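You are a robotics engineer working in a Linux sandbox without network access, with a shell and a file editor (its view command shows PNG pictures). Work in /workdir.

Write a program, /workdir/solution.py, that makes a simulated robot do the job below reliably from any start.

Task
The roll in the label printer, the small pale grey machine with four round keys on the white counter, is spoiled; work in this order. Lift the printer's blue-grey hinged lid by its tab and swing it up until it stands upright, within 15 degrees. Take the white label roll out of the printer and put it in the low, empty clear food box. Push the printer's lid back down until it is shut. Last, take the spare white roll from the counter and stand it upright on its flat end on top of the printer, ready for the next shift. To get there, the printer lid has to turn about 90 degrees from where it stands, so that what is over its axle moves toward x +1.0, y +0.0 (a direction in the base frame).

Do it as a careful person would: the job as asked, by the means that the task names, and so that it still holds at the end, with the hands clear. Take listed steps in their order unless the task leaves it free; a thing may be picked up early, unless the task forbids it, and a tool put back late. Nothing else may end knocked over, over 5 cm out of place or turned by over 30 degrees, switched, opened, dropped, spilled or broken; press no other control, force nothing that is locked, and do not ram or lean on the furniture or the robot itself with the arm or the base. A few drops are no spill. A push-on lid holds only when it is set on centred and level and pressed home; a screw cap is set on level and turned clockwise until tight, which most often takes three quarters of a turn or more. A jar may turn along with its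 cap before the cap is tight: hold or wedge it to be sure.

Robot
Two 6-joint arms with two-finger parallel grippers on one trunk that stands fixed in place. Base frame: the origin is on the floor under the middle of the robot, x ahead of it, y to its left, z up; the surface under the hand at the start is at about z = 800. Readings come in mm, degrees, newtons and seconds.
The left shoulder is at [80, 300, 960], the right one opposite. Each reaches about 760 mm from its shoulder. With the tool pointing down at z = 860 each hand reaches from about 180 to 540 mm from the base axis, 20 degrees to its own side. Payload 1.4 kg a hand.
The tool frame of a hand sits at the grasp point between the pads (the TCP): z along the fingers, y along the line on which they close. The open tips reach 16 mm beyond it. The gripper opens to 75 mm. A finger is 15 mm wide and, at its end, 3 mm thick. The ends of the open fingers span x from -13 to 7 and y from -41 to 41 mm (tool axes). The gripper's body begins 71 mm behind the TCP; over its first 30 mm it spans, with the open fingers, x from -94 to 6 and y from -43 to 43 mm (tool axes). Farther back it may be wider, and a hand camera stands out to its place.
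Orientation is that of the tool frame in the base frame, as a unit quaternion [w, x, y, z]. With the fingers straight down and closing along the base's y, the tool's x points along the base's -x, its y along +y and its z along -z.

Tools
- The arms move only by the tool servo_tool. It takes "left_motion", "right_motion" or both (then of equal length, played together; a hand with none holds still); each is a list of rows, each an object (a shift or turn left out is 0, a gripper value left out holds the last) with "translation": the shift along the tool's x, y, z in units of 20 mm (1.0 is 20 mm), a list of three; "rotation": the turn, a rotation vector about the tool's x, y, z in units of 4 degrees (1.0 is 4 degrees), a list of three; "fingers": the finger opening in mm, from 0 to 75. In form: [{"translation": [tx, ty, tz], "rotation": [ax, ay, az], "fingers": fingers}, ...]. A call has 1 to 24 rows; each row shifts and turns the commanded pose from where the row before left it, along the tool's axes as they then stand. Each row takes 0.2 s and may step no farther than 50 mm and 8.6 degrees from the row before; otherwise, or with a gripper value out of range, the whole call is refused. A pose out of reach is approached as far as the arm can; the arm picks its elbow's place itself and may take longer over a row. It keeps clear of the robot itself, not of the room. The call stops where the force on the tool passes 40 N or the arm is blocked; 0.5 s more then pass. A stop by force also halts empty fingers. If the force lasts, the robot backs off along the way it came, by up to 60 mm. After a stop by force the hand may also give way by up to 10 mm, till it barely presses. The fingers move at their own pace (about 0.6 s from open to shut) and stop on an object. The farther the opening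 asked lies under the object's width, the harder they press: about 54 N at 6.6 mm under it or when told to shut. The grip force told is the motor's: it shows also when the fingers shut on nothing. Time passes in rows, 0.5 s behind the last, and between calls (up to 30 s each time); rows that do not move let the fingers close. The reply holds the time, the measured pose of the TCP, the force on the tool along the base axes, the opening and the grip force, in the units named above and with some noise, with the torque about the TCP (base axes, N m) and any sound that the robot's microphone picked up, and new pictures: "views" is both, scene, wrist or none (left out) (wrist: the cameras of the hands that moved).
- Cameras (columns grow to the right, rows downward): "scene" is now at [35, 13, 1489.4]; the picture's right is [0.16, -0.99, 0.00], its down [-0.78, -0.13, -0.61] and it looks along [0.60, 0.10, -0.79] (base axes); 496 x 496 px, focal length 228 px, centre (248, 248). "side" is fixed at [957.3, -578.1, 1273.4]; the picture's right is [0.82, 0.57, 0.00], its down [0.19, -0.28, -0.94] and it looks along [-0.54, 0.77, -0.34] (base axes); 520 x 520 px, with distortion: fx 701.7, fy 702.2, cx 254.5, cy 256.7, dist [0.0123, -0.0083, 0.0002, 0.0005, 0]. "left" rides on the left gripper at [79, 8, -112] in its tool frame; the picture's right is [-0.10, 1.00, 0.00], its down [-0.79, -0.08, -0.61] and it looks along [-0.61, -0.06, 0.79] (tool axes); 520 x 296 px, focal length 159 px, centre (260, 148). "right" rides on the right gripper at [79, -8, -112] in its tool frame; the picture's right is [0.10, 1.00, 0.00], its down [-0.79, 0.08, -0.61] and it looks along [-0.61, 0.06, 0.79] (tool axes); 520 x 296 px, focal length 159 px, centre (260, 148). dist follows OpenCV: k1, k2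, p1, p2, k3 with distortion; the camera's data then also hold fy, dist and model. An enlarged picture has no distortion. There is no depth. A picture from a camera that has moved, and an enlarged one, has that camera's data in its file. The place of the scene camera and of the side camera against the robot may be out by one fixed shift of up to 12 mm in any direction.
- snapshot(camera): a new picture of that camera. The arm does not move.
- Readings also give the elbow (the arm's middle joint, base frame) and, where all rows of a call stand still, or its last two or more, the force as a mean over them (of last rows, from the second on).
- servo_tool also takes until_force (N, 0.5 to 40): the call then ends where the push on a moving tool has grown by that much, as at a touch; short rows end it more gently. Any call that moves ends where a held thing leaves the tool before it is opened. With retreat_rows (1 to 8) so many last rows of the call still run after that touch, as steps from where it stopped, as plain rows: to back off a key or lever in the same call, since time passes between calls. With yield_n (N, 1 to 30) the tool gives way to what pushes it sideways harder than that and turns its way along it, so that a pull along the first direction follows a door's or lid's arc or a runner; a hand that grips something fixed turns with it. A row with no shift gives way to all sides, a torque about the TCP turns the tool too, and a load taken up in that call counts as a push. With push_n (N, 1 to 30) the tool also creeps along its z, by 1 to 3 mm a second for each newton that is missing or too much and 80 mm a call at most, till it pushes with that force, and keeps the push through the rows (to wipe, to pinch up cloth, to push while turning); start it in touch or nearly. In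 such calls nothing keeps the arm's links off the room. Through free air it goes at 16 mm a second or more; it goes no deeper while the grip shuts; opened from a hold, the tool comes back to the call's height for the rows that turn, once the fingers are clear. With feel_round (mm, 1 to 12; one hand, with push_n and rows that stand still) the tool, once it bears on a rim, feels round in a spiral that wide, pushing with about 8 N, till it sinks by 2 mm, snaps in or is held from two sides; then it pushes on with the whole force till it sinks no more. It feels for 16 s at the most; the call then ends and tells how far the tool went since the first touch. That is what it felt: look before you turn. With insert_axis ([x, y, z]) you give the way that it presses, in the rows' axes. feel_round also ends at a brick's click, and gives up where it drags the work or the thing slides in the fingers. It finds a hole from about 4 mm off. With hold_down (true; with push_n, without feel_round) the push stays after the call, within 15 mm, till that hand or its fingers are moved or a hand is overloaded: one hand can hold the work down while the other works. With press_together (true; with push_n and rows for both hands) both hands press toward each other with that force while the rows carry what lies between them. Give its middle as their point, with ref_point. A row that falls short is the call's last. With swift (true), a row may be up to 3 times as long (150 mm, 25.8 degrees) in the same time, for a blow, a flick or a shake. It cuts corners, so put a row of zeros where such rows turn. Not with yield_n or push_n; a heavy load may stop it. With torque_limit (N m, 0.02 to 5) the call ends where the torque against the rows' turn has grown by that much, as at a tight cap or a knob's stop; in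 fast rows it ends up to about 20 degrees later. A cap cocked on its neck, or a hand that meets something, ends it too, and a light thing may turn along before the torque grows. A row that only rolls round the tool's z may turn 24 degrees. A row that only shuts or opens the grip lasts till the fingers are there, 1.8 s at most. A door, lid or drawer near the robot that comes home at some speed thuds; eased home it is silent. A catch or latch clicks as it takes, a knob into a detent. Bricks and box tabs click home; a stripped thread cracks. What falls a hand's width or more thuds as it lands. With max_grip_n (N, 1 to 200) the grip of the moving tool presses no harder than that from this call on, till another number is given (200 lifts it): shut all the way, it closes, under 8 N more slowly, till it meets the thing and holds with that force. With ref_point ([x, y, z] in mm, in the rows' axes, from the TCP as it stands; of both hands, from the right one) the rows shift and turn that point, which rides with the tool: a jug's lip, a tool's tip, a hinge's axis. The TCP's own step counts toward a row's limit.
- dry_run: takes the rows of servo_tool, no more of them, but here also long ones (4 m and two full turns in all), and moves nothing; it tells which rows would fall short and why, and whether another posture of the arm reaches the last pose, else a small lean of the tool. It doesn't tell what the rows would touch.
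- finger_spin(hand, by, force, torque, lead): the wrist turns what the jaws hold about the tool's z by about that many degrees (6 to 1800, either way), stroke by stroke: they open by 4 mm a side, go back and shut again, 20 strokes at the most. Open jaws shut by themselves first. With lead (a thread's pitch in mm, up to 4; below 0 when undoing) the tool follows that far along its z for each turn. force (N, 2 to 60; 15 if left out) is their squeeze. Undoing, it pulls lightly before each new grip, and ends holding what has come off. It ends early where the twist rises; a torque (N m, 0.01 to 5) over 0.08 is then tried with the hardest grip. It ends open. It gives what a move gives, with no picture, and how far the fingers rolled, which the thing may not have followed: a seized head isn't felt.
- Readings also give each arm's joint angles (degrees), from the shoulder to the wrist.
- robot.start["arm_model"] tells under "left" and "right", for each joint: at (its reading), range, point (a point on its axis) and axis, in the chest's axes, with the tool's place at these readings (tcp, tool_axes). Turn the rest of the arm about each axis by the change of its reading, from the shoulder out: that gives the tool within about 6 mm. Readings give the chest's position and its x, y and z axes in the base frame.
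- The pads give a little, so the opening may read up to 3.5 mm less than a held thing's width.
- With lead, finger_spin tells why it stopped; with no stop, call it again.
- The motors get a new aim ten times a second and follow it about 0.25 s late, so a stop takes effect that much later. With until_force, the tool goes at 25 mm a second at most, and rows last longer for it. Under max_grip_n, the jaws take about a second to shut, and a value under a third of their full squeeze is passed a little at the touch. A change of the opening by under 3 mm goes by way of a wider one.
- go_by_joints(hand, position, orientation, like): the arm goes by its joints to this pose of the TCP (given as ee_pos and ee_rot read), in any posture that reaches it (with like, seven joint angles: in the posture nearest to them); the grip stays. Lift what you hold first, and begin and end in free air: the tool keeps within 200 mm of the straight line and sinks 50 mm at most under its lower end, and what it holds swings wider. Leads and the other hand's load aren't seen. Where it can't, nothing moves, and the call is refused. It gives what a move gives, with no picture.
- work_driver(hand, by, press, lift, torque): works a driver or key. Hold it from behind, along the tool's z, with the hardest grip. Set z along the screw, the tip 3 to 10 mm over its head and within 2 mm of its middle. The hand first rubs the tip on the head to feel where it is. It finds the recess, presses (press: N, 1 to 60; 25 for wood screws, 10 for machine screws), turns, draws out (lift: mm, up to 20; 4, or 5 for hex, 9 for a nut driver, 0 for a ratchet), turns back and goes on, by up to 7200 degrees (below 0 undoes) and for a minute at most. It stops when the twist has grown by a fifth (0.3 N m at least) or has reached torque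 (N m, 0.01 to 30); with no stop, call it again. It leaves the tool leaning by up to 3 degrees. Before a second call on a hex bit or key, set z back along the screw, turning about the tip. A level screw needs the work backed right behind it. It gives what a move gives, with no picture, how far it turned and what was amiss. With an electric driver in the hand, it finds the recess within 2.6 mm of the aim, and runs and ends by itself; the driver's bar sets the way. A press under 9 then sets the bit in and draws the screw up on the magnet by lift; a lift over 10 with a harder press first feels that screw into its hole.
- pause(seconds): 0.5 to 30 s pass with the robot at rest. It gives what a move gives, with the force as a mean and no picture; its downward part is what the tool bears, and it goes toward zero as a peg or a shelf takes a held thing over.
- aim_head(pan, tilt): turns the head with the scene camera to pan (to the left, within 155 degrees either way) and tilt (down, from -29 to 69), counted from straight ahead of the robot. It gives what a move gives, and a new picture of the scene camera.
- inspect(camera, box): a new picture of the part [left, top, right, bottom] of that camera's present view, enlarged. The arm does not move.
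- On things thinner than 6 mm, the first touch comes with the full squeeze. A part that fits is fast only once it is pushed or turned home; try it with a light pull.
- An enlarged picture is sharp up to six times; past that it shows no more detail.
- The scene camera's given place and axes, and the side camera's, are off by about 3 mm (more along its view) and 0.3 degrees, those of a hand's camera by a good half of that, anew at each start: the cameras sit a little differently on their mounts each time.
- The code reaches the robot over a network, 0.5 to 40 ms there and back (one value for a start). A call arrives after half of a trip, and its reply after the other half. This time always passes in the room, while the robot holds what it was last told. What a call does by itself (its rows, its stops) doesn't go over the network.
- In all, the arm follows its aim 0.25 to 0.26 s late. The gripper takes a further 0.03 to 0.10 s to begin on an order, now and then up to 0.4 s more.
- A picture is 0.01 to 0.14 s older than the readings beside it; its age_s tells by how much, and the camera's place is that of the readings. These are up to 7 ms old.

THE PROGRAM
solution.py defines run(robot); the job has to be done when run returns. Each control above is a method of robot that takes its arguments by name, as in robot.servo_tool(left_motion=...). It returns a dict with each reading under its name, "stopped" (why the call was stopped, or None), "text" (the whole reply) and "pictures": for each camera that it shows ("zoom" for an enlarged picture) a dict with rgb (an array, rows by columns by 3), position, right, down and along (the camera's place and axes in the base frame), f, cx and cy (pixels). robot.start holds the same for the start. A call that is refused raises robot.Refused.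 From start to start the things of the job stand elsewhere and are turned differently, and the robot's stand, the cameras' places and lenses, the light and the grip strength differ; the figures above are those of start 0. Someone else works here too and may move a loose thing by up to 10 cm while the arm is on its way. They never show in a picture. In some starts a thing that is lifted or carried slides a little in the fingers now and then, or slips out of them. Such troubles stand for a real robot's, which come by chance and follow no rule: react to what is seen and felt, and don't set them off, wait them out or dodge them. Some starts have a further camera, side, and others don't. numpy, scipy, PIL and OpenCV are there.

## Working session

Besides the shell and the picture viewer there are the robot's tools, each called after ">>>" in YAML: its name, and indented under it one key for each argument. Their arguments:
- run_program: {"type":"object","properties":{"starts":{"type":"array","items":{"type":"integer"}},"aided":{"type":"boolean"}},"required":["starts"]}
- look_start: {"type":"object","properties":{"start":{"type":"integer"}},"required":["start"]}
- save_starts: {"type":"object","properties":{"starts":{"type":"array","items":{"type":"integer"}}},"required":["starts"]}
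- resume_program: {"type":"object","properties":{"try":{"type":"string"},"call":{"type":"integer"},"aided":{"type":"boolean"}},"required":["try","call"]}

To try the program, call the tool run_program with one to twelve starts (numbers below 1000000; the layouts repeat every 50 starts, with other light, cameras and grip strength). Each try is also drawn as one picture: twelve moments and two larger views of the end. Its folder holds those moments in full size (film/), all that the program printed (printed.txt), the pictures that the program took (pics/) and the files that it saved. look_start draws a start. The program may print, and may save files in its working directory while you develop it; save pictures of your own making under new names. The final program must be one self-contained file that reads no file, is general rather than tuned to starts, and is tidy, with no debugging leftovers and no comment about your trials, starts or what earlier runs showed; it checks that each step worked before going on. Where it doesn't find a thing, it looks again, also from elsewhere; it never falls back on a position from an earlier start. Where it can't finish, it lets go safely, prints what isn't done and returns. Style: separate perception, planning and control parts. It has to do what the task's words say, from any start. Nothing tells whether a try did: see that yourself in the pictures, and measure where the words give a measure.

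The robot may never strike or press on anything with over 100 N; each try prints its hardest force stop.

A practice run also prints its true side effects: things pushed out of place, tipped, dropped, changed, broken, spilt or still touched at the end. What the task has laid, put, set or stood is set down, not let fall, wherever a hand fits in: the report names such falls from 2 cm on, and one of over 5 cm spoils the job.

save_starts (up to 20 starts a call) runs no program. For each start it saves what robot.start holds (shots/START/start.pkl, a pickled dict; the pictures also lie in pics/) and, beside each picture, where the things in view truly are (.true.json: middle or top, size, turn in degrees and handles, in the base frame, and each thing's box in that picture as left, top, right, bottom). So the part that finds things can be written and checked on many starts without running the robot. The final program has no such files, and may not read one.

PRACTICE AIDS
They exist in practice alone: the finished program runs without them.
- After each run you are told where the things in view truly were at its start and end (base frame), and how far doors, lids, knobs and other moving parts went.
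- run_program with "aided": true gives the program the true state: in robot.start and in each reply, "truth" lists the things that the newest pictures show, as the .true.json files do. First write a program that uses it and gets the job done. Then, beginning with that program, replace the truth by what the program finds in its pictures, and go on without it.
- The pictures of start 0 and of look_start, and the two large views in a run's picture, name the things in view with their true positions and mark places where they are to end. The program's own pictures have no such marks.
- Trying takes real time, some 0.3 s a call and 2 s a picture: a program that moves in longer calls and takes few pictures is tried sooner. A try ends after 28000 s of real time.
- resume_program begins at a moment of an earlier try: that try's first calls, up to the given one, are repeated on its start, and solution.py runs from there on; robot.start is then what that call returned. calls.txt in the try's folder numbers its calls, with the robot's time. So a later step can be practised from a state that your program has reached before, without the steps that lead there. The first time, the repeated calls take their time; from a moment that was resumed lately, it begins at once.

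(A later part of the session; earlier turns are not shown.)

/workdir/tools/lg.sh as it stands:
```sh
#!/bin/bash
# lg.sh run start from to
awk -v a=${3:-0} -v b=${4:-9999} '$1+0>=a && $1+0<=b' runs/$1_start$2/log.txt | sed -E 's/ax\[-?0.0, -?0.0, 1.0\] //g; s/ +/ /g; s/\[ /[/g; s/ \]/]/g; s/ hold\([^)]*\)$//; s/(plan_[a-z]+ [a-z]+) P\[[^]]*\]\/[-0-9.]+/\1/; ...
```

```bash
cd /workdir && tools/lg.sh 014 7 66 135 | grep -v "fit_panel\|lid_angle\|find_printer"
```

```text
 66 fit_roll P[5.1 0. 25.3]/-90.0 -> m([7.6 -0.3 31.1] ax[-0.02, 1.0, 0.0] h-169 0.85) 
 66 fit_held_roll P[418. 212.8 951.2]/-131.9 P[5.1 0. 25.3]/-90.0 -> m([7.6 -0.3 31.1] ax[-0.02, 1.0, 0.0] h-169 0.85) 
 66 find_box 110 -> m([369.7 293. 800.] h90 0.66) m([454.1 247.3 803.9] h137 0.52) m([515.7 207. 797.9] h93 0.47) 
 66 plan_place right hold([7.6 -0.3 31.1]) -> plan(right strain 1.20 cost 3.61 [-12.3 -1.2 88. 0.5 -7.1 0.8]) 
 66 TROUBLE in put_in_box the right arm has no room or reach for its next move
 66 stand_back 
 66 put_aside right
 66 plan_place right hold([7.6 -0.3 31.1]) -> plan(right strain 0.00 cost 0.00 [0. 0.1 45.4 0.9 -0.6 0.]) 
 67 TRUE label roll [([588, -26, 1062], 24, 95)]
 68 TRUE label roll [([528, -365, 977], -12, 95)]
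 69 TRUE label roll [([426, -446, 890], -36, 91)]
 69 set_down right
 74 TRUE label roll [([431, -449, 828], -36, 91)]
 74 . enter r at [421.5 -445.7 857.9] miss [4.3 -0.9 5.] trim [3.3 -2.1 0.8] F [0. 0. 3.] w 58.0
 79 find_box 
 80 find_box 110 -> m([453.8 242. 805.8] h138 0.92) m([455.7 242.7 803.2] h138 0.90) m([457.1 248.2 799.2] h137 0.76) 
 80 find_roll old
 81 find_rolls 70 804.00 False -> m([433. 290.1 832.8] h0 0.34) m([413.4 265.5 832.6] h0 0.27) m([508.8 221.6 832.6] h0 0.21) 
 81 find_rolls 70 804.00 True -> m([409.1 258.5 830.2] ax[-0.74, 0.67, 0.0] h79 0.42) m([431.7 283.4 831.] ax[-0.76, 0.65, 0.0] h-169 0.41) m([443.9 299.5 831.8] ax[-0.77
 82 fit_roll P[473.4 35.5 839.]/73.3 -> m([470.8 33.3 835.6] ax[-0.96, 0.28, -0.01] h74 0.09) 
 83 find_rolls 100 888.00 False -> m([383.1 -74.7 916.6] h-0 0.28) m([383.8 26.7 918.1] h0 0.26) m([350.4 -20. 916.4] h0 0.25) 
 83 find_rolls 100 888.00 True -> m([401.8 26.6 914.3] ax[0.29, 0.96, 0.0] h64 0.67) m([455. -96.1 912.8] ax[0.31, 0.95, 0.0] h115 0.63) m([376.9 -72.7 912.8] ax[0.29, 0.
 83 carry_roll old
 83 choose_grip old
 83 plan_pick left -> plan(left strain 0.00 cost 0.02 [10.4 -0.5 -0.7 0.6 0.8 0.5 0.3 2.4 0.3 -1.9 0.5 -4.3 0.2]) hold([-0.5 0. 10.4]) [3.7s]
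 83 take left old
 83 close_in left old
 83 plan_pick left -> plan(left strain 0.00 cost 0.02 [10.4 -0.5 -0.7 0.6 0.8 0.5 0.3 2.4 0.3 -1.9 0.5 -4.3 0.2]) hold([-0.5 0. 10.4]) [3.5s]
 86 find_rolls 110 887.34 True -> m([412.2 142.7 915.5] ax[-0.16, 0.99, -0.0] h-36 0.77) m([403.7 43.8 909.] ax[0.25, 0.97, 0.0] h-8 0.60) m([428.7 38. 914.5] ax[0.34, 0.
 86 plan_pick left -> plan(left strain 0.00 cost 0.05 [11.6 1.4 2. -1.4 0.2 -7. 0.3 3.3 0.4 -0.3 0.4 4.1 0.3]) hold([1.4 0. 11.6]) [3.1s]
 89 find_rolls 110 887.34 True -> m([503.6 156.5 917.7] ax[-0.12, 0.99, 0.0] h135 0.87) m([392. 139.3 912.6] ax[-0.12, 0.99, 0.0] h65 0.71) m([476.5 37.6 918.4] ax[0.13, 
 89 plan_pick left -> plan(left strain 0.16 cost 0.37 [19. -0.5 6.1 -1.6 0.5 -42.3 0.5 6.4 0.5 -2.3 0.2 9.9 0.8]) hold([-0.5 0. 19.]) [3.4s]
 92 find_rolls 110 887.34 True -> m([518.8 36.1 919.5] ax[1.0, 0.05, -0.0] h-136 0.63) m([534.2 36.5 920.4] ax[1.0, 0.04, -0.0] h-89 0.63) m([428.1 83.6 916.5] ax[1.0, 0.
 92 plan_pick left -> plan(left strain 1.15 cost 3.82 [8.8 2.4 6.8 -5.4 -0.4 34.4 0.4 9.6 -2.4 0.6 0.5 1.6 0.3]) hold([2.4 0. 8.8]) [3.1s]
 92 TROUBLE in close_in the left arm has no room or reach for its next move
 92 stand_back 
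 95 find_box 
 96 find_box 110 -> m([455.4 242.6 803.5] h138 0.93) m([455.2 243.4 804.2] h137 0.90) m([342.8 141.9 800.3] h90 0.70) 
 96 find_roll old
 97 find_rolls 70 804.00 False -> m([433. 290. 832.5] h0 0.36) m([413.2 264.5 833.5] h0 0.27) m([508.8 221.4 832.7] h0 0.21) 
 97 find_rolls 70 804.00 True -> m([409.2 258.6 830.3] ax[-0.73, 0.68, 0.0] h-163 0.44) m([427.7 279.8 831.3] ax[-0.73, 0.68, -0.0] h16 0.38) m([444.3 299.9 831.3] ax[-0.
 98 fit_roll P[473.4 35.6 839.]/73.3 -> m([471.3 33.2 834.7] ax[-0.96, 0.28, -0.01] h74 0.09) 
 99 find_rolls 100 888.00 False -> m([383.1 -74.8 916.8] h-0 0.28) m([383.7 26.7 918.1] h0 0.25) m([350.2 -20.1 916.8] h0 0.24) 
 99 find_rolls 100 888.00 True -> m([402. 26.5 914.2] ax[0.29, 0.96, 0.0] h105 0.67) m([455. -96.1 912.8] ax[0.31, 0.95, 0.0] h105 0.62) m([376.9 -72.7 912.8] ax[0.28, 0.
 99 carry_roll old
 99 choose_grip old
 99 plan_pick left -> plan(left strain 0.00 cost 0.02 [7.1 -0.5 -1.3 -0.2 0.5 -3.5 0.3 0.4 -0.3 1.8 0.7 0.2 0.2]) hold([-0.5 0. 7.1]) 
 99 take left old
 99 close_in left old
 99 plan_pick left -> plan(left strain 0.00 cost 0.02 [7.1 -0.5 -1.3 -0.2 0.5 -3.5 0.3 0.4 -0.3 1.8 0.7 0.2 0.2]) hold([-0.5 0. 7.1]) 
102 find_rolls 110 887.16 True -> m([401.5 140.8 914.3] ax[-0.16, 0.99, 0.0] h9 0.74) m([395.3 43.6 916.6] ax[0.3, 0.95, 0.0] h154 0.50) m([364.6 63.9 914.1] ax[0.34, 0.9
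102 TROUBLE in close_in the old roll is not where it was
102 stand_back 
104 find_box 
105 find_box 110 -> m([454.8 242.5 803.9] h138 0.94) m([455.9 244. 800.5] h138 0.90) m([459.3 243. 798.7] h139 0.89) 
105 find_roll old
106 find_rolls 70 804.00 False -> m([433.2 290.3 832.3] h0 0.36) m([411.1 266.5 832.8] h-0 0.28) m([508.5 221.9 832.9] h0 0.21) 
106 find_rolls 70 804.00 True -> m([427.2 281. 831.9] ax[-0.72, 0.7, 0.0] h121 0.43) m([409. 258.3 830.2] ax[-0.74, 0.67, 0.0] h-167 0.42) m([444.2 299.8 831.4] ax[-0.77,
107 fit_roll P[473.4 35.5 839.]/73.3 -> m([471.8 33.1 834.1] ax[-0.96, 0.28, -0.01] h74 0.09) 
108 find_rolls 100 888.00 False -> m([383.1 -74.7 916.4] h0 0.28) m([384.1 26.7 917.8] h0 0.26) m([350.4 -19.9 916.3] h0 0.24) 
108 find_rolls 100 888.00 True -> m([401.8 26.5 914.3] ax[0.29, 0.96, 0.0] h121 0.67) m([454.6 -96. 913.] ax[0.31, 0.95, 0.0] h92 0.62) m([376.9 -72.7 912.9] ax[0.29, 0.9
108 carry_roll old
108 choose_grip old
108 plan_pick left -> plan(left strain 0.00 cost 0.03 [10. -2.5 0.3 -0.1 0.2 1.1 0.1 0.8 -0.5 4. 0.3 7.7 0.3]) hold([-2.5 0. 10.]) [3.6s]
108 take left old
108 close_in left old
108 plan_pick left -> plan(left strain 0.00 cost 0.03 [10. -2.5 0.3 -0.1 0.2 1.1 0.1 0.8 -0.5 4. 0.3 7.7 0.3]) hold([-2.5 0. 10.]) [3.1s]
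111 find_rolls 110 887.34 True -> m([415.2 143.7 913.9] ax[-0.18, 0.98, -0.0] h-79 0.84) m([404.5 42.7 909.1] ax[0.28, 0.96, 0.0] h155 0.60) m([431.7 36.4 913.] ax[0.32, 
111 plan_pick left -> plan(left strain 0.04 cost 0.04 [10.3 0.4 1.8 -1.2 0.4 -6.2 0.3 4.3 0.5 6.8 0.1 8.4 0.3]) hold([0.4 0. 10.3]) 
114 find_rolls 110 887.34 True -> m([508.2 155.7 916.4] ax[-0.11, 0.99, 0.0] h78 0.86) m([391.5 139.8 914.4] ax[-0.1, 1.0, -0.0] h-58 0.73) m([479.2 39. 918.] ax[0.13, 0.
114 plan_pick left -> plan(left strain 0.20 cost 0.36 [17.7 2.3 7.1 -1.6 0.6 -45.8 0.4 3.3 -0.4 2.9 0.2 -5. 0.4]) hold([2.3 0. 17.7]) 
117 find_rolls 110 887.34 True -> m([462.2 31.5 917.7] ax[1.0, 0.07, 0.0] h-63 0.68) m([472.9 32.2 916.] ax[1.0, 0.07, -0.0] h159 0.67) m([530.9 36. 917.4] ax[1.0, 0.06, 
117 plan_pick left -> plan(left strain 0.04 cost 0.17 [7.1 5.3 4.3 -1.4 0.2 9.3 0.7 3.2 -1.3 4.2 0.1 -0.4 0.]) hold([5.3 0. 7.1]) 
120 find_rolls 110 887.34 True -> m([411.6 -18. 915.4] ax[-0.97, 0.26, -0.0] h12 0.67) m([423.9 19.6 911.5] ax[-0.98, 0.19, 0.0] h176 0.53) m([449.3 84.4 911.2] ax[-0.95,
120 TROUBLE in close_in the old roll is not where it was
120 stand_back 
123 find_box 
124 find_box 110 -> m([455.8 242.8 803.2] h137 0.93) m([455.3 243.3 802.4] h138 0.92) m([459. 243.2 799.5] h138 0.89) 
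124 find_roll old
125 find_rolls 70 804.00 False -> m([433.4 290.4 832.7] h-0 0.35) m([412.3 265.2 833.] h0 0.26) m([508.9 221.6 832.8] h0 0.21) 
125 find_rolls 70 804.00 True -> m([411.7 261.9 830.7] ax[-0.7, 0.71, 0.0] h128 0.43) m([428.1 280.2 831.8] ax[-0.72, 0.69, -0.0] h-86 0.40) m([444.4 299.8 831.3] ax[-0.7
126 fit_roll P[473.3 35.6 839.]/73.3 -> m([470.7 33.4 835.5] ax[-0.96, 0.27, -0.0] h74 0.09) 
127 find_rolls 100 888.00 False -> m([382.3 -74.5 917.4] h-0 0.27) m([383.8 26.7 918.1] h0 0.24) m([350.2 -19.7 916.4] h0 0.24) 
127 find_rolls 100 888.00 True -> m([401.7 26.6 914.5] ax[0.29, 0.96, 0.0] h71 0.67) m([454.9 -95.8 912.8] ax[0.32, 0.95, -0.0] h177 0.63) m([376.9 -72.6 912.9] ax[0.28, 
127 carry_roll old
127 choose_grip old
127 plan_pick left -> plan(left strain 0.00 cost 0.02 [9.9 -1.5 -0.4 0.8 0.2 -6.4 0.2 1.4 -0.3 -0. 0.2 -0.7 0.1]) hold([-1.5 0. 9.9]) [3.0s]
127 take left old
127 close_in left old
127 plan_pick left -> plan(left strain 0.00 cost 0.02 [9.9 -1.5 -0.4 0.8 0.2 -6.4 0.2 1.4 -0.3 -0. 0.2 -0.7 0.1]) hold([-1.5 0. 9.9]) 
130 find_rolls 110 887.52 True -> m([388.2 138.3 915.8] ax[-0.17, 0.99, 0.0] h76 0.74) m([394.2 42. 916.] ax[0.31, 0.95, 0.0] h46 0.62) m([378.8 45.4 911.9] ax[0.32, 0.95
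130 plan_pick left -> plan(left strain 0.00 cost 0.06 [6.6 -2. 0.5 -1.2 0.7 10.3 0.4 2.3 -0.6 -2.6 0.6 16.6 0.4]) hold([-2. 0. 6.6]) 
133 find_rolls 110 887.52 True -> m([426.5 145.5 916.1] ax[-0.08, 1.0, -0.0] h-159 0.57) m([401.5 50.6 915.9] ax[0.28, 0.96, -0.0] h-157 0.56) m([324.1 8.2 910.6] ax[0.54
```

```bash
cd /workdir; ls; wc -l src/*.py dev/*.py tools/*; ls runs | tail -20
```

```text
__pycache__
b.sh
dev
pics
runs
shots
solution.py
src
start0
tools
view
   252 src/00_head.py
    87 src/10_things.py
   214 src/20_see.py
   197 src/21_shapes.py
   288 src/30_plan.py
   132 src/31_rolls.py
   143 src/40_ctl.py
   494 src/50_job.py
    44 dev/base.py
    24 dev/e1.py
    21 dev/e2.py
    29 dev/e3.py
    24 dev/e4.py
    25 dev/e5.py
    22 dev/e6.py
    14 dev/e7.py
    43 dev/kin.py
   101 dev/trace.py
    77 dev/vis.py
    30 dev/xlib.py
    13 tools/lay.py
     3 tools/lg.sh
   104 tools/mock.py
    12 tools/mont.py
     4 tools/par.sh
    13 tools/summ.py
    14 tools/t_panel.py
    43 tools/util.py
  2467 total
005_start0
006_start9
007_start3
007_start9
008_start34
009_start48
010_start46
011_start63
011_start71
011_start82
012_start9
013_start3
013_start82
013_start9
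014_start13
014_start17
014_start22
014_start3
014_start7
014_start82
```

```bash
cd /workdir; cat src/00_head.py src/10_things.py
```

```text
"""Change the roll of a label printer with two arms.

Parts: geometry and kinematics, perception, planning, control, and the job itself.
Lengths are in mm and angles in degrees. The world frame is the base frame as the scene
camera sees it; each arm is calibrated into that frame by looking at the printer's key panel.
"""
import copy
import math
from collections import namedtuple

import cv2
import numpy as np
from scipy.optimize import least_squares
from scipy.spatial.transform import Rotation


class Trouble(Exception):
    """A step could not be done."""


# ======================================================================================
# Geometry
# ======================================================================================

X, Y, Z = np.eye(3)
SIDES = {"left": 1, "right": -1}


def vec(*values):
    return np.array(values, float)


def points_of(x, y, z):
    return np.stack(np.broadcast_arrays(x, y, z), -1).astype(float)


def unit(v):
    return v / (np.linalg.norm(v, axis=-1, keepdims=True) + 1e-12)


def turn(rotvec):
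    """Rotation matrices from rotation vectors in degrees."""
    rotvec = np.asarray(rotvec, float)
    flat = Rotation.from_rotvec(rotvec.reshape(-1, 3), degrees=True).as_matrix()
    return flat.reshape(rotvec.shape[:-1] + (3, 3))


def about(axis, angle):
    """Rotation matrices about one axis, for an array of angles."""
    angle, cross = np.radians(angle)[..., None, None], np.cross(np.eye(3), axis)
    return np.eye(3) + np.sin(angle) * cross + (1 - np.cos(angle)) * (cross @ cross)


def facing(axis, toward):
    """Axes with z along the axis and x as near as can be to a direction."""
    y = unit(np.cross(axis, toward))
    return np.stack(np.broadcast_arrays(np.cross(y, axis), y, axis), -1)


def rotvec_of(R):
    return Rotation.from_matrix(R).as_rotvec(degrees=True)


def apply(R, v):
    return np.einsum("...ij,...j->...i", R, v)


def bearing(v):
    return np.degrees(np.arctan2(v[..., 1], v[..., 0]))


class Pose(namedtuple("Pose", "p R")):
    """A rigid frame, or an array of frames."""

    def __mul__(self, other):
        return Pose(self.at(other.p), self.R @ other.R)

    def inverse(self):
        back = np.swapaxes(self.R, -1, -2)
        return Pose(-apply(back, self.p), back)

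    def at(self, point):
        return self.p + apply(self.R, point)

    def local(self, point):
        return self.inverse().at(point)

    def carry(self, points):
        """A list of points placed by every frame of the array."""
        return self.p[..., None, :] + points @ np.swapaxes(self.R, -1, -2)

    def shifted(self, shift):
        return Pose(self.p + shift, self.R)

    def pick(self, index):
        return Pose(self.p[index], self.R[index])

    def toward(self, other, share):
        return Pose(self.p + (other.p - self.p) * share,
                    self.R @ turn(rotvec_of(self.R.T @ other.R) * share))

    def gap(self, other):
        """Distance and angle to another frame."""
        return np.linalg.norm(other.p - self.p), np.linalg.norm(rotvec_of(self.R.T @ other.R))


WORLD = Pose(np.zeros(3), np.eye(3))


def stack(poses):
    return Pose(np.array([q.p for q in poses]), np.array([q.R for q in poses]))


def unstack(poses):
    return [Pose(p, R) for p, R in zip(*poses)]


def standing(x, y, z, heading=0.0):
    """Upright frames."""
    x, y, z, heading = np.broadcast_arrays(x, y, z, heading)
    return Pose(points_of(x, y, z), about(Z, heading))


def levelled(pose):
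    return standing(*pose.p, bearing(pose.R[:, 0]))


def tool_axes(heading, tilt, roll=0.0):
    """The tool pointing down, then tilted toward the heading, then rolled about itself."""
    return about(Z, heading) @ about(-Y, tilt) @ np.diag([-1.0, 1.0, -1.0]) @ about(Z, roll)


# ======================================================================================
# Kinematics
# ======================================================================================

UPPER_ARM, FOREARM, FOREARM_BEND, WRIST_LINK = 264.0, 252.2, math.radians(13.76), 74.0
SHOULDER_OFFSET, HAND_LENGTH, HAND_OFFSET = 20.0, 166.4, 44.0
JOINT_LOW = vec(-148, -88, 2, -88, 2, -118)
JOINT_HIGH = vec(173, 118, 175, 88, 178, 118)
LEAST_ELBOW = 19.0


def arm_foot(side):
    return vec(60, 300 * SIDES[side], 960)


def arm_plane(azimuth):
    """The normal of the arm's plane, and the direction in it at an angle from straight up."""
    out = np.stack([np.cos(azimuth), np.sin(azimuth), 0 * azimuth], -1)
    return np.cross(Z, out), lambda a: np.sin(a)[..., None] * out + np.cos(a)[..., None] * Z


def skeleton(side, joints):
    """Shoulder, elbow, wrist pitch and wrist yaw points, and the tool's pose."""
    sign, q = SIDES[side], np.moveaxis(np.radians(joints), -1, 0)
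    normal, along = arm_plane(-sign * q[0])
    pitch = q[1] + q[2] + q[3]
    shoulder = arm_foot(side) + SHOULDER_OFFSET * along(0 * pitch + math.pi / 2)
    elbow = shoulder + UPPER_ARM * along(q[1])
    wrist = elbow + FOREARM * along(q[1] + q[2] - FOREARM_BEND)
    hand = wrist + WRIST_LINK * along(pitch)
    yaw, roll = (sign * (q[4] - math.pi / 2))[..., None], (-sign * q[5])[..., None]
    z, under = np.cos(yaw) * along(pitch) + np.sin(yaw) * normal, along(pitch + math.pi / 2)
    x = np.cos(roll) * under + np.sin(roll) * np.cross(z, under)
    tool = Pose(hand + HAND_LENGTH * z + HAND_OFFSET * x, np.stack([x, np.cross(z, x), z], -1))
    return np.stack([shoulder, elbow, wrist, hand], -2), tool


def forward(side, joints):
    return skeleton(side, joints)[1]


def inverse(side, tool):
    """Joint angles for tool poses, and how many mm the arm could still stretch."""
    sign, x, z = SIDES[side], tool.R[..., :, 0], tool.R[..., :, 2]
    hand = tool.p - HAND_LENGTH * z - HAND_OFFSET * x - arm_foot(side)
    azimuth = np.arctan2(hand[..., 1], hand[..., 0])
    normal, along = arm_plane(azimuth)
    outward = (z * along(0 * azimuth + math.pi / 2)).sum(-1)
    pitch = (np.arctan2(outward, z[..., 2]) + math.pi / 4) % (2 * math.pi) - math.pi / 4
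    out = np.hypot(hand[..., 0], hand[..., 1]) - SHOULDER_OFFSET - WRIST_LINK * np.sin(pitch)
    up = hand[..., 2] - WRIST_LINK * np.cos(pitch)
    span = np.hypot(out, up)
    bend = np.arccos(np.clip((span ** 2 - UPPER_ARM ** 2 - FOREARM ** 2) / (2 * UPPER_ARM * FOREARM), -1, 1))
    lean = np.arctan2(out, up) - np.arctan2(FOREARM * np.sin(bend), UPPER_ARM + FOREARM * np.cos(bend))
    under = along(pitch + math.pi / 2)
    roll = np.arctan2((x * np.cross(z, under)).sum(-1), (x * under).sum(-1))
    yaw = math.pi / 2 + sign * np.arcsin(np.clip((z * normal).sum(-1), -1, 1))
    elbow = bend + FOREARM_BEND
    joints = np.stack([-sign * azimuth, lean, elbow, pitch - lean - elbow, yaw, -sign * roll], -1)
    return np.degrees(joints), UPPER_ARM + FOREARM - span


def within_reach(side, tool):
    """The pose itself, or one near it that the arm can take."""
    joints = inverse(side, tool)[0]
    lack = max(0.0, LEAST_ELBOW - joints[2])
    return forward(side, np.clip(joints + lack * vec(0, -0.5, 1, -0.5, 0, 0), JOINT_LOW, JOINT_HIGH))


class ArmModel:
    """Maps an arm's readings to the world: joint offsets, a shift, and sag at the shoulder."""

    PRIOR_MEAN = vec(0, 0, 0, 0, 0, 0, 0, 0, 0, 0.7)
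    PRIOR_SPREAD = vec(0.7, 0.7, 1.0, 2.5, 2.0, 2.5, 14, 14, 8, 0.4)

    def __init__(self, side):
        self.side, self.errors, self.sightings = side, self.PRIOR_MEAN.copy(), []

    @staticmethod
    def _offsets(joints, errors):
        links = np.cumsum(np.radians(joints[..., 1:4]), -1) - vec(0, FOREARM_BEND, 0)
        load = np.sin(links) @ vec(0.45, 0.35, 0.2)
        return errors[:6] + (errors[9] * load)[..., None] * vec(0, 1, 0, 0, 0, 0)

    def pose(self, joints, errors=None):
        errors = self.errors if errors is None else errors
        return forward(self.side, joints + self._offsets(joints, errors)).shifted(errors[6:9])

    def joints(self, tool):
        """Joint readings that put the tool at world poses, and the stretch left."""
        joints, spare = inverse(self.side, tool.shifted(-self.errors[6:9]))
        return joints - self._offsets(joints, self.errors), spare

    def freedom(self, tool):
        """How far the poses are from the arm's limits, in degrees or mm; negative beyond them."""
        joints, spare = self.joints(tool)
        inside = np.minimum(joints - JOINT_LOW, JOINT_HIGH - joints).min(-1)
        return np.minimum(inside, spare * 0.5 - 1)

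    def to_world(self, reading):
        return self.pose(inverse(self.side, reading)[0])

    def to_reading(self, tool):
        return forward(self.side, self.joints(tool)[0])

    def learn(self, reading, in_tool, in_world, covariance):
        """Refit to one more sighting of a landmark, known in the world and seen from the tool."""
        weight = np.linalg.inv(np.linalg.cholesky(covariance + np.diag([0.6] * 3 + [0.25] * 3) ** 2))
        self.sightings.append((inverse(self.side, reading)[0], in_tool, in_world, weight))
        fit = least_squares(self._misfit, self.errors, loss="soft_l1", f_scale=2.0, x_scale=self.PRIOR_SPREAD)
        self.errors = fit.x

    def _misfit(self, errors):
        parts = [(errors - self.PRIOR_MEAN) / self.PRIOR_SPREAD]
        for joints, in_tool, in_world, weight in self.sightings:
            off = in_world.inverse() * self.pose(joints, errors) * in_tool
            parts.append(weight @ np.concatenate([off.p, rotvec_of(off.R)]))
        return np.concatenate(parts)


# ======================================================================================
# The things of the job
# ======================================================================================

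COUNTER = 800.0
CLUTTER_HEIGHT = 80.0

# The printer's frame: origin in the middle of its key panel, x toward the hinge, z up.
PANEL_HEIGHT = COUNTER + 85.0
HINGE = vec(166, 0, 3)
PRINTER_MIDDLE = vec(43, 0, 0)
HALF_WIDTH = 85.0
FRONT, BAY_START, OUTLET_FRONT = -56.0, 55.0, -80.0
PANEL = (-49.1, 48.4, 78.0)                 # the dark plate: from x, to x, half width
DISPLAY = (12.6, 37.8, 5.3, 70.9)           # each window: from x, to x, from |y|, to |y|
KEY_X, KEY_YS, KEY_TOP = -17.0, (-56.25, -18.75, 18.75, 56.25), 3.3
KEY_RING = (8.1, 10.35)
BAY_FRONT, BAY_BACK, BAY_SIDE = 60.0, 160.0, 79.0
BAY_FLOOR, SHELF_TOP, SHELF_EDGE = -50.0, -39.5, 31.5      # a shelf lies at each end of the roll
CRADLE = Pose(vec(110.5, 0, -46), about(X, -90.0))      # a roll's frame has z along its axis

# The lid's frame: origin on the hinge, axes as the printer's while the lid is shut.
LID_LENGTH, LID_UNDER, LID_TOP = 110.0, -3.0, 1.0
TAB_X, TAB_HALF_THICK, TAB_HALF_WIDTH, TAB_TOP = -104.0, 4.0, 25.0, 20.0
UPRIGHT = 90.0

ROLL_RADIUS, ROLL_LENGTH, CORE_RADIUS = 27.0, 58.0, 8.0

# The box's frame: origin in the middle of its foot, x along its length. Half length, half width, height.
BOX_RIM, BOX_MOUTH, BOX_FOOT = vec(81, 45, 60), vec(76, 40, 60), vec(69, 34, 2)
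BOX_CORNER, BOX_FLOOR = 19.0, 4.0

# The hand, in the tool's frame.
OPEN = 75.0
HAND_CAMERA = vec(79, 0, -112)
FINGER_OUTLINE = [(6.5, 14, 3), (-7, 14, 3), (-20, 0, 4.5), (-33, -15, 6), (-50, -34, 14), (-80, -52, 22),
                  (-96, -57, 25), (-96, -68, 25), (6.5, -68, 25), (6.5, -54, 24), (6.5, -15, 6)]  # x, z, thickness


def resting_rolls(x, y, level, heading=None):
    """Rolls on a level surface: standing, or lying with their axis along a heading."""
    if heading is None:
        return standing(x, y, level + ROLL_LENGTH / 2)
    return standing(x, y, level + ROLL_RADIUS, heading) * Pose(np.zeros(3), about(Y, 90.0))


def block_corners(low, high):
    return np.array([(x, y, z) for x in (low[0], high[0]) for y in (low[1], high[1]) for z in (low[2], high[2])], float)


def region(centre, reach, height=ROLL_LENGTH):
    """Corners of a square on a level surface, and of the space above it."""
    return centre + block_corners((-reach, -reach, 0), (reach, reach, height))


def is_upright(roll):
    return abs(roll.R[2, 2]) > 0.95


def foot_of(roll):
    return roll.p - (ROLL_LENGTH / 2 if is_upright(roll) else ROLL_RADIUS) * Z


def over_printer(printer, point, start=FRONT):
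    x, y, _ = printer.local(point)
    return start < x < HINGE[0] and abs(y) < HALF_WIDTH


def over_box(box, point):
    return (abs(box.local(point)[:2]) < BOX_MOUTH[:2]).all()


def in_bay(printer, roll):
    return over_printer(printer, roll.p, BAY_START) and roll.p[2] < PANEL_HEIGHT


def lid_frame(printer, angle):
    angle = np.asarray(angle, float)
    return printer * Pose(HINGE + 0 * angle[..., None], about(Y, angle))


PRINTER_CORNERS = block_corners((OUTLET_FRONT, -HALF_WIDTH, COUNTER - PANEL_HEIGHT), (HINGE[0], HALF_WIDTH, KEY_TOP))
FRONT_CORNERS = block_corners((FRONT, -HALF_WIDTH, COUNTER - PANEL_HEIGHT), (BAY_FRONT, HALF_WIDTH, 0))
LID_CORNERS = block_corners((-LID_LENGTH, -HALF_WIDTH, LID_UNDER), (0, HALF_WIDTH, TAB_TOP))
BOX_CORNERS = block_corners(-BOX_RIM * vec(1, 1, 0), BOX_RIM)
```

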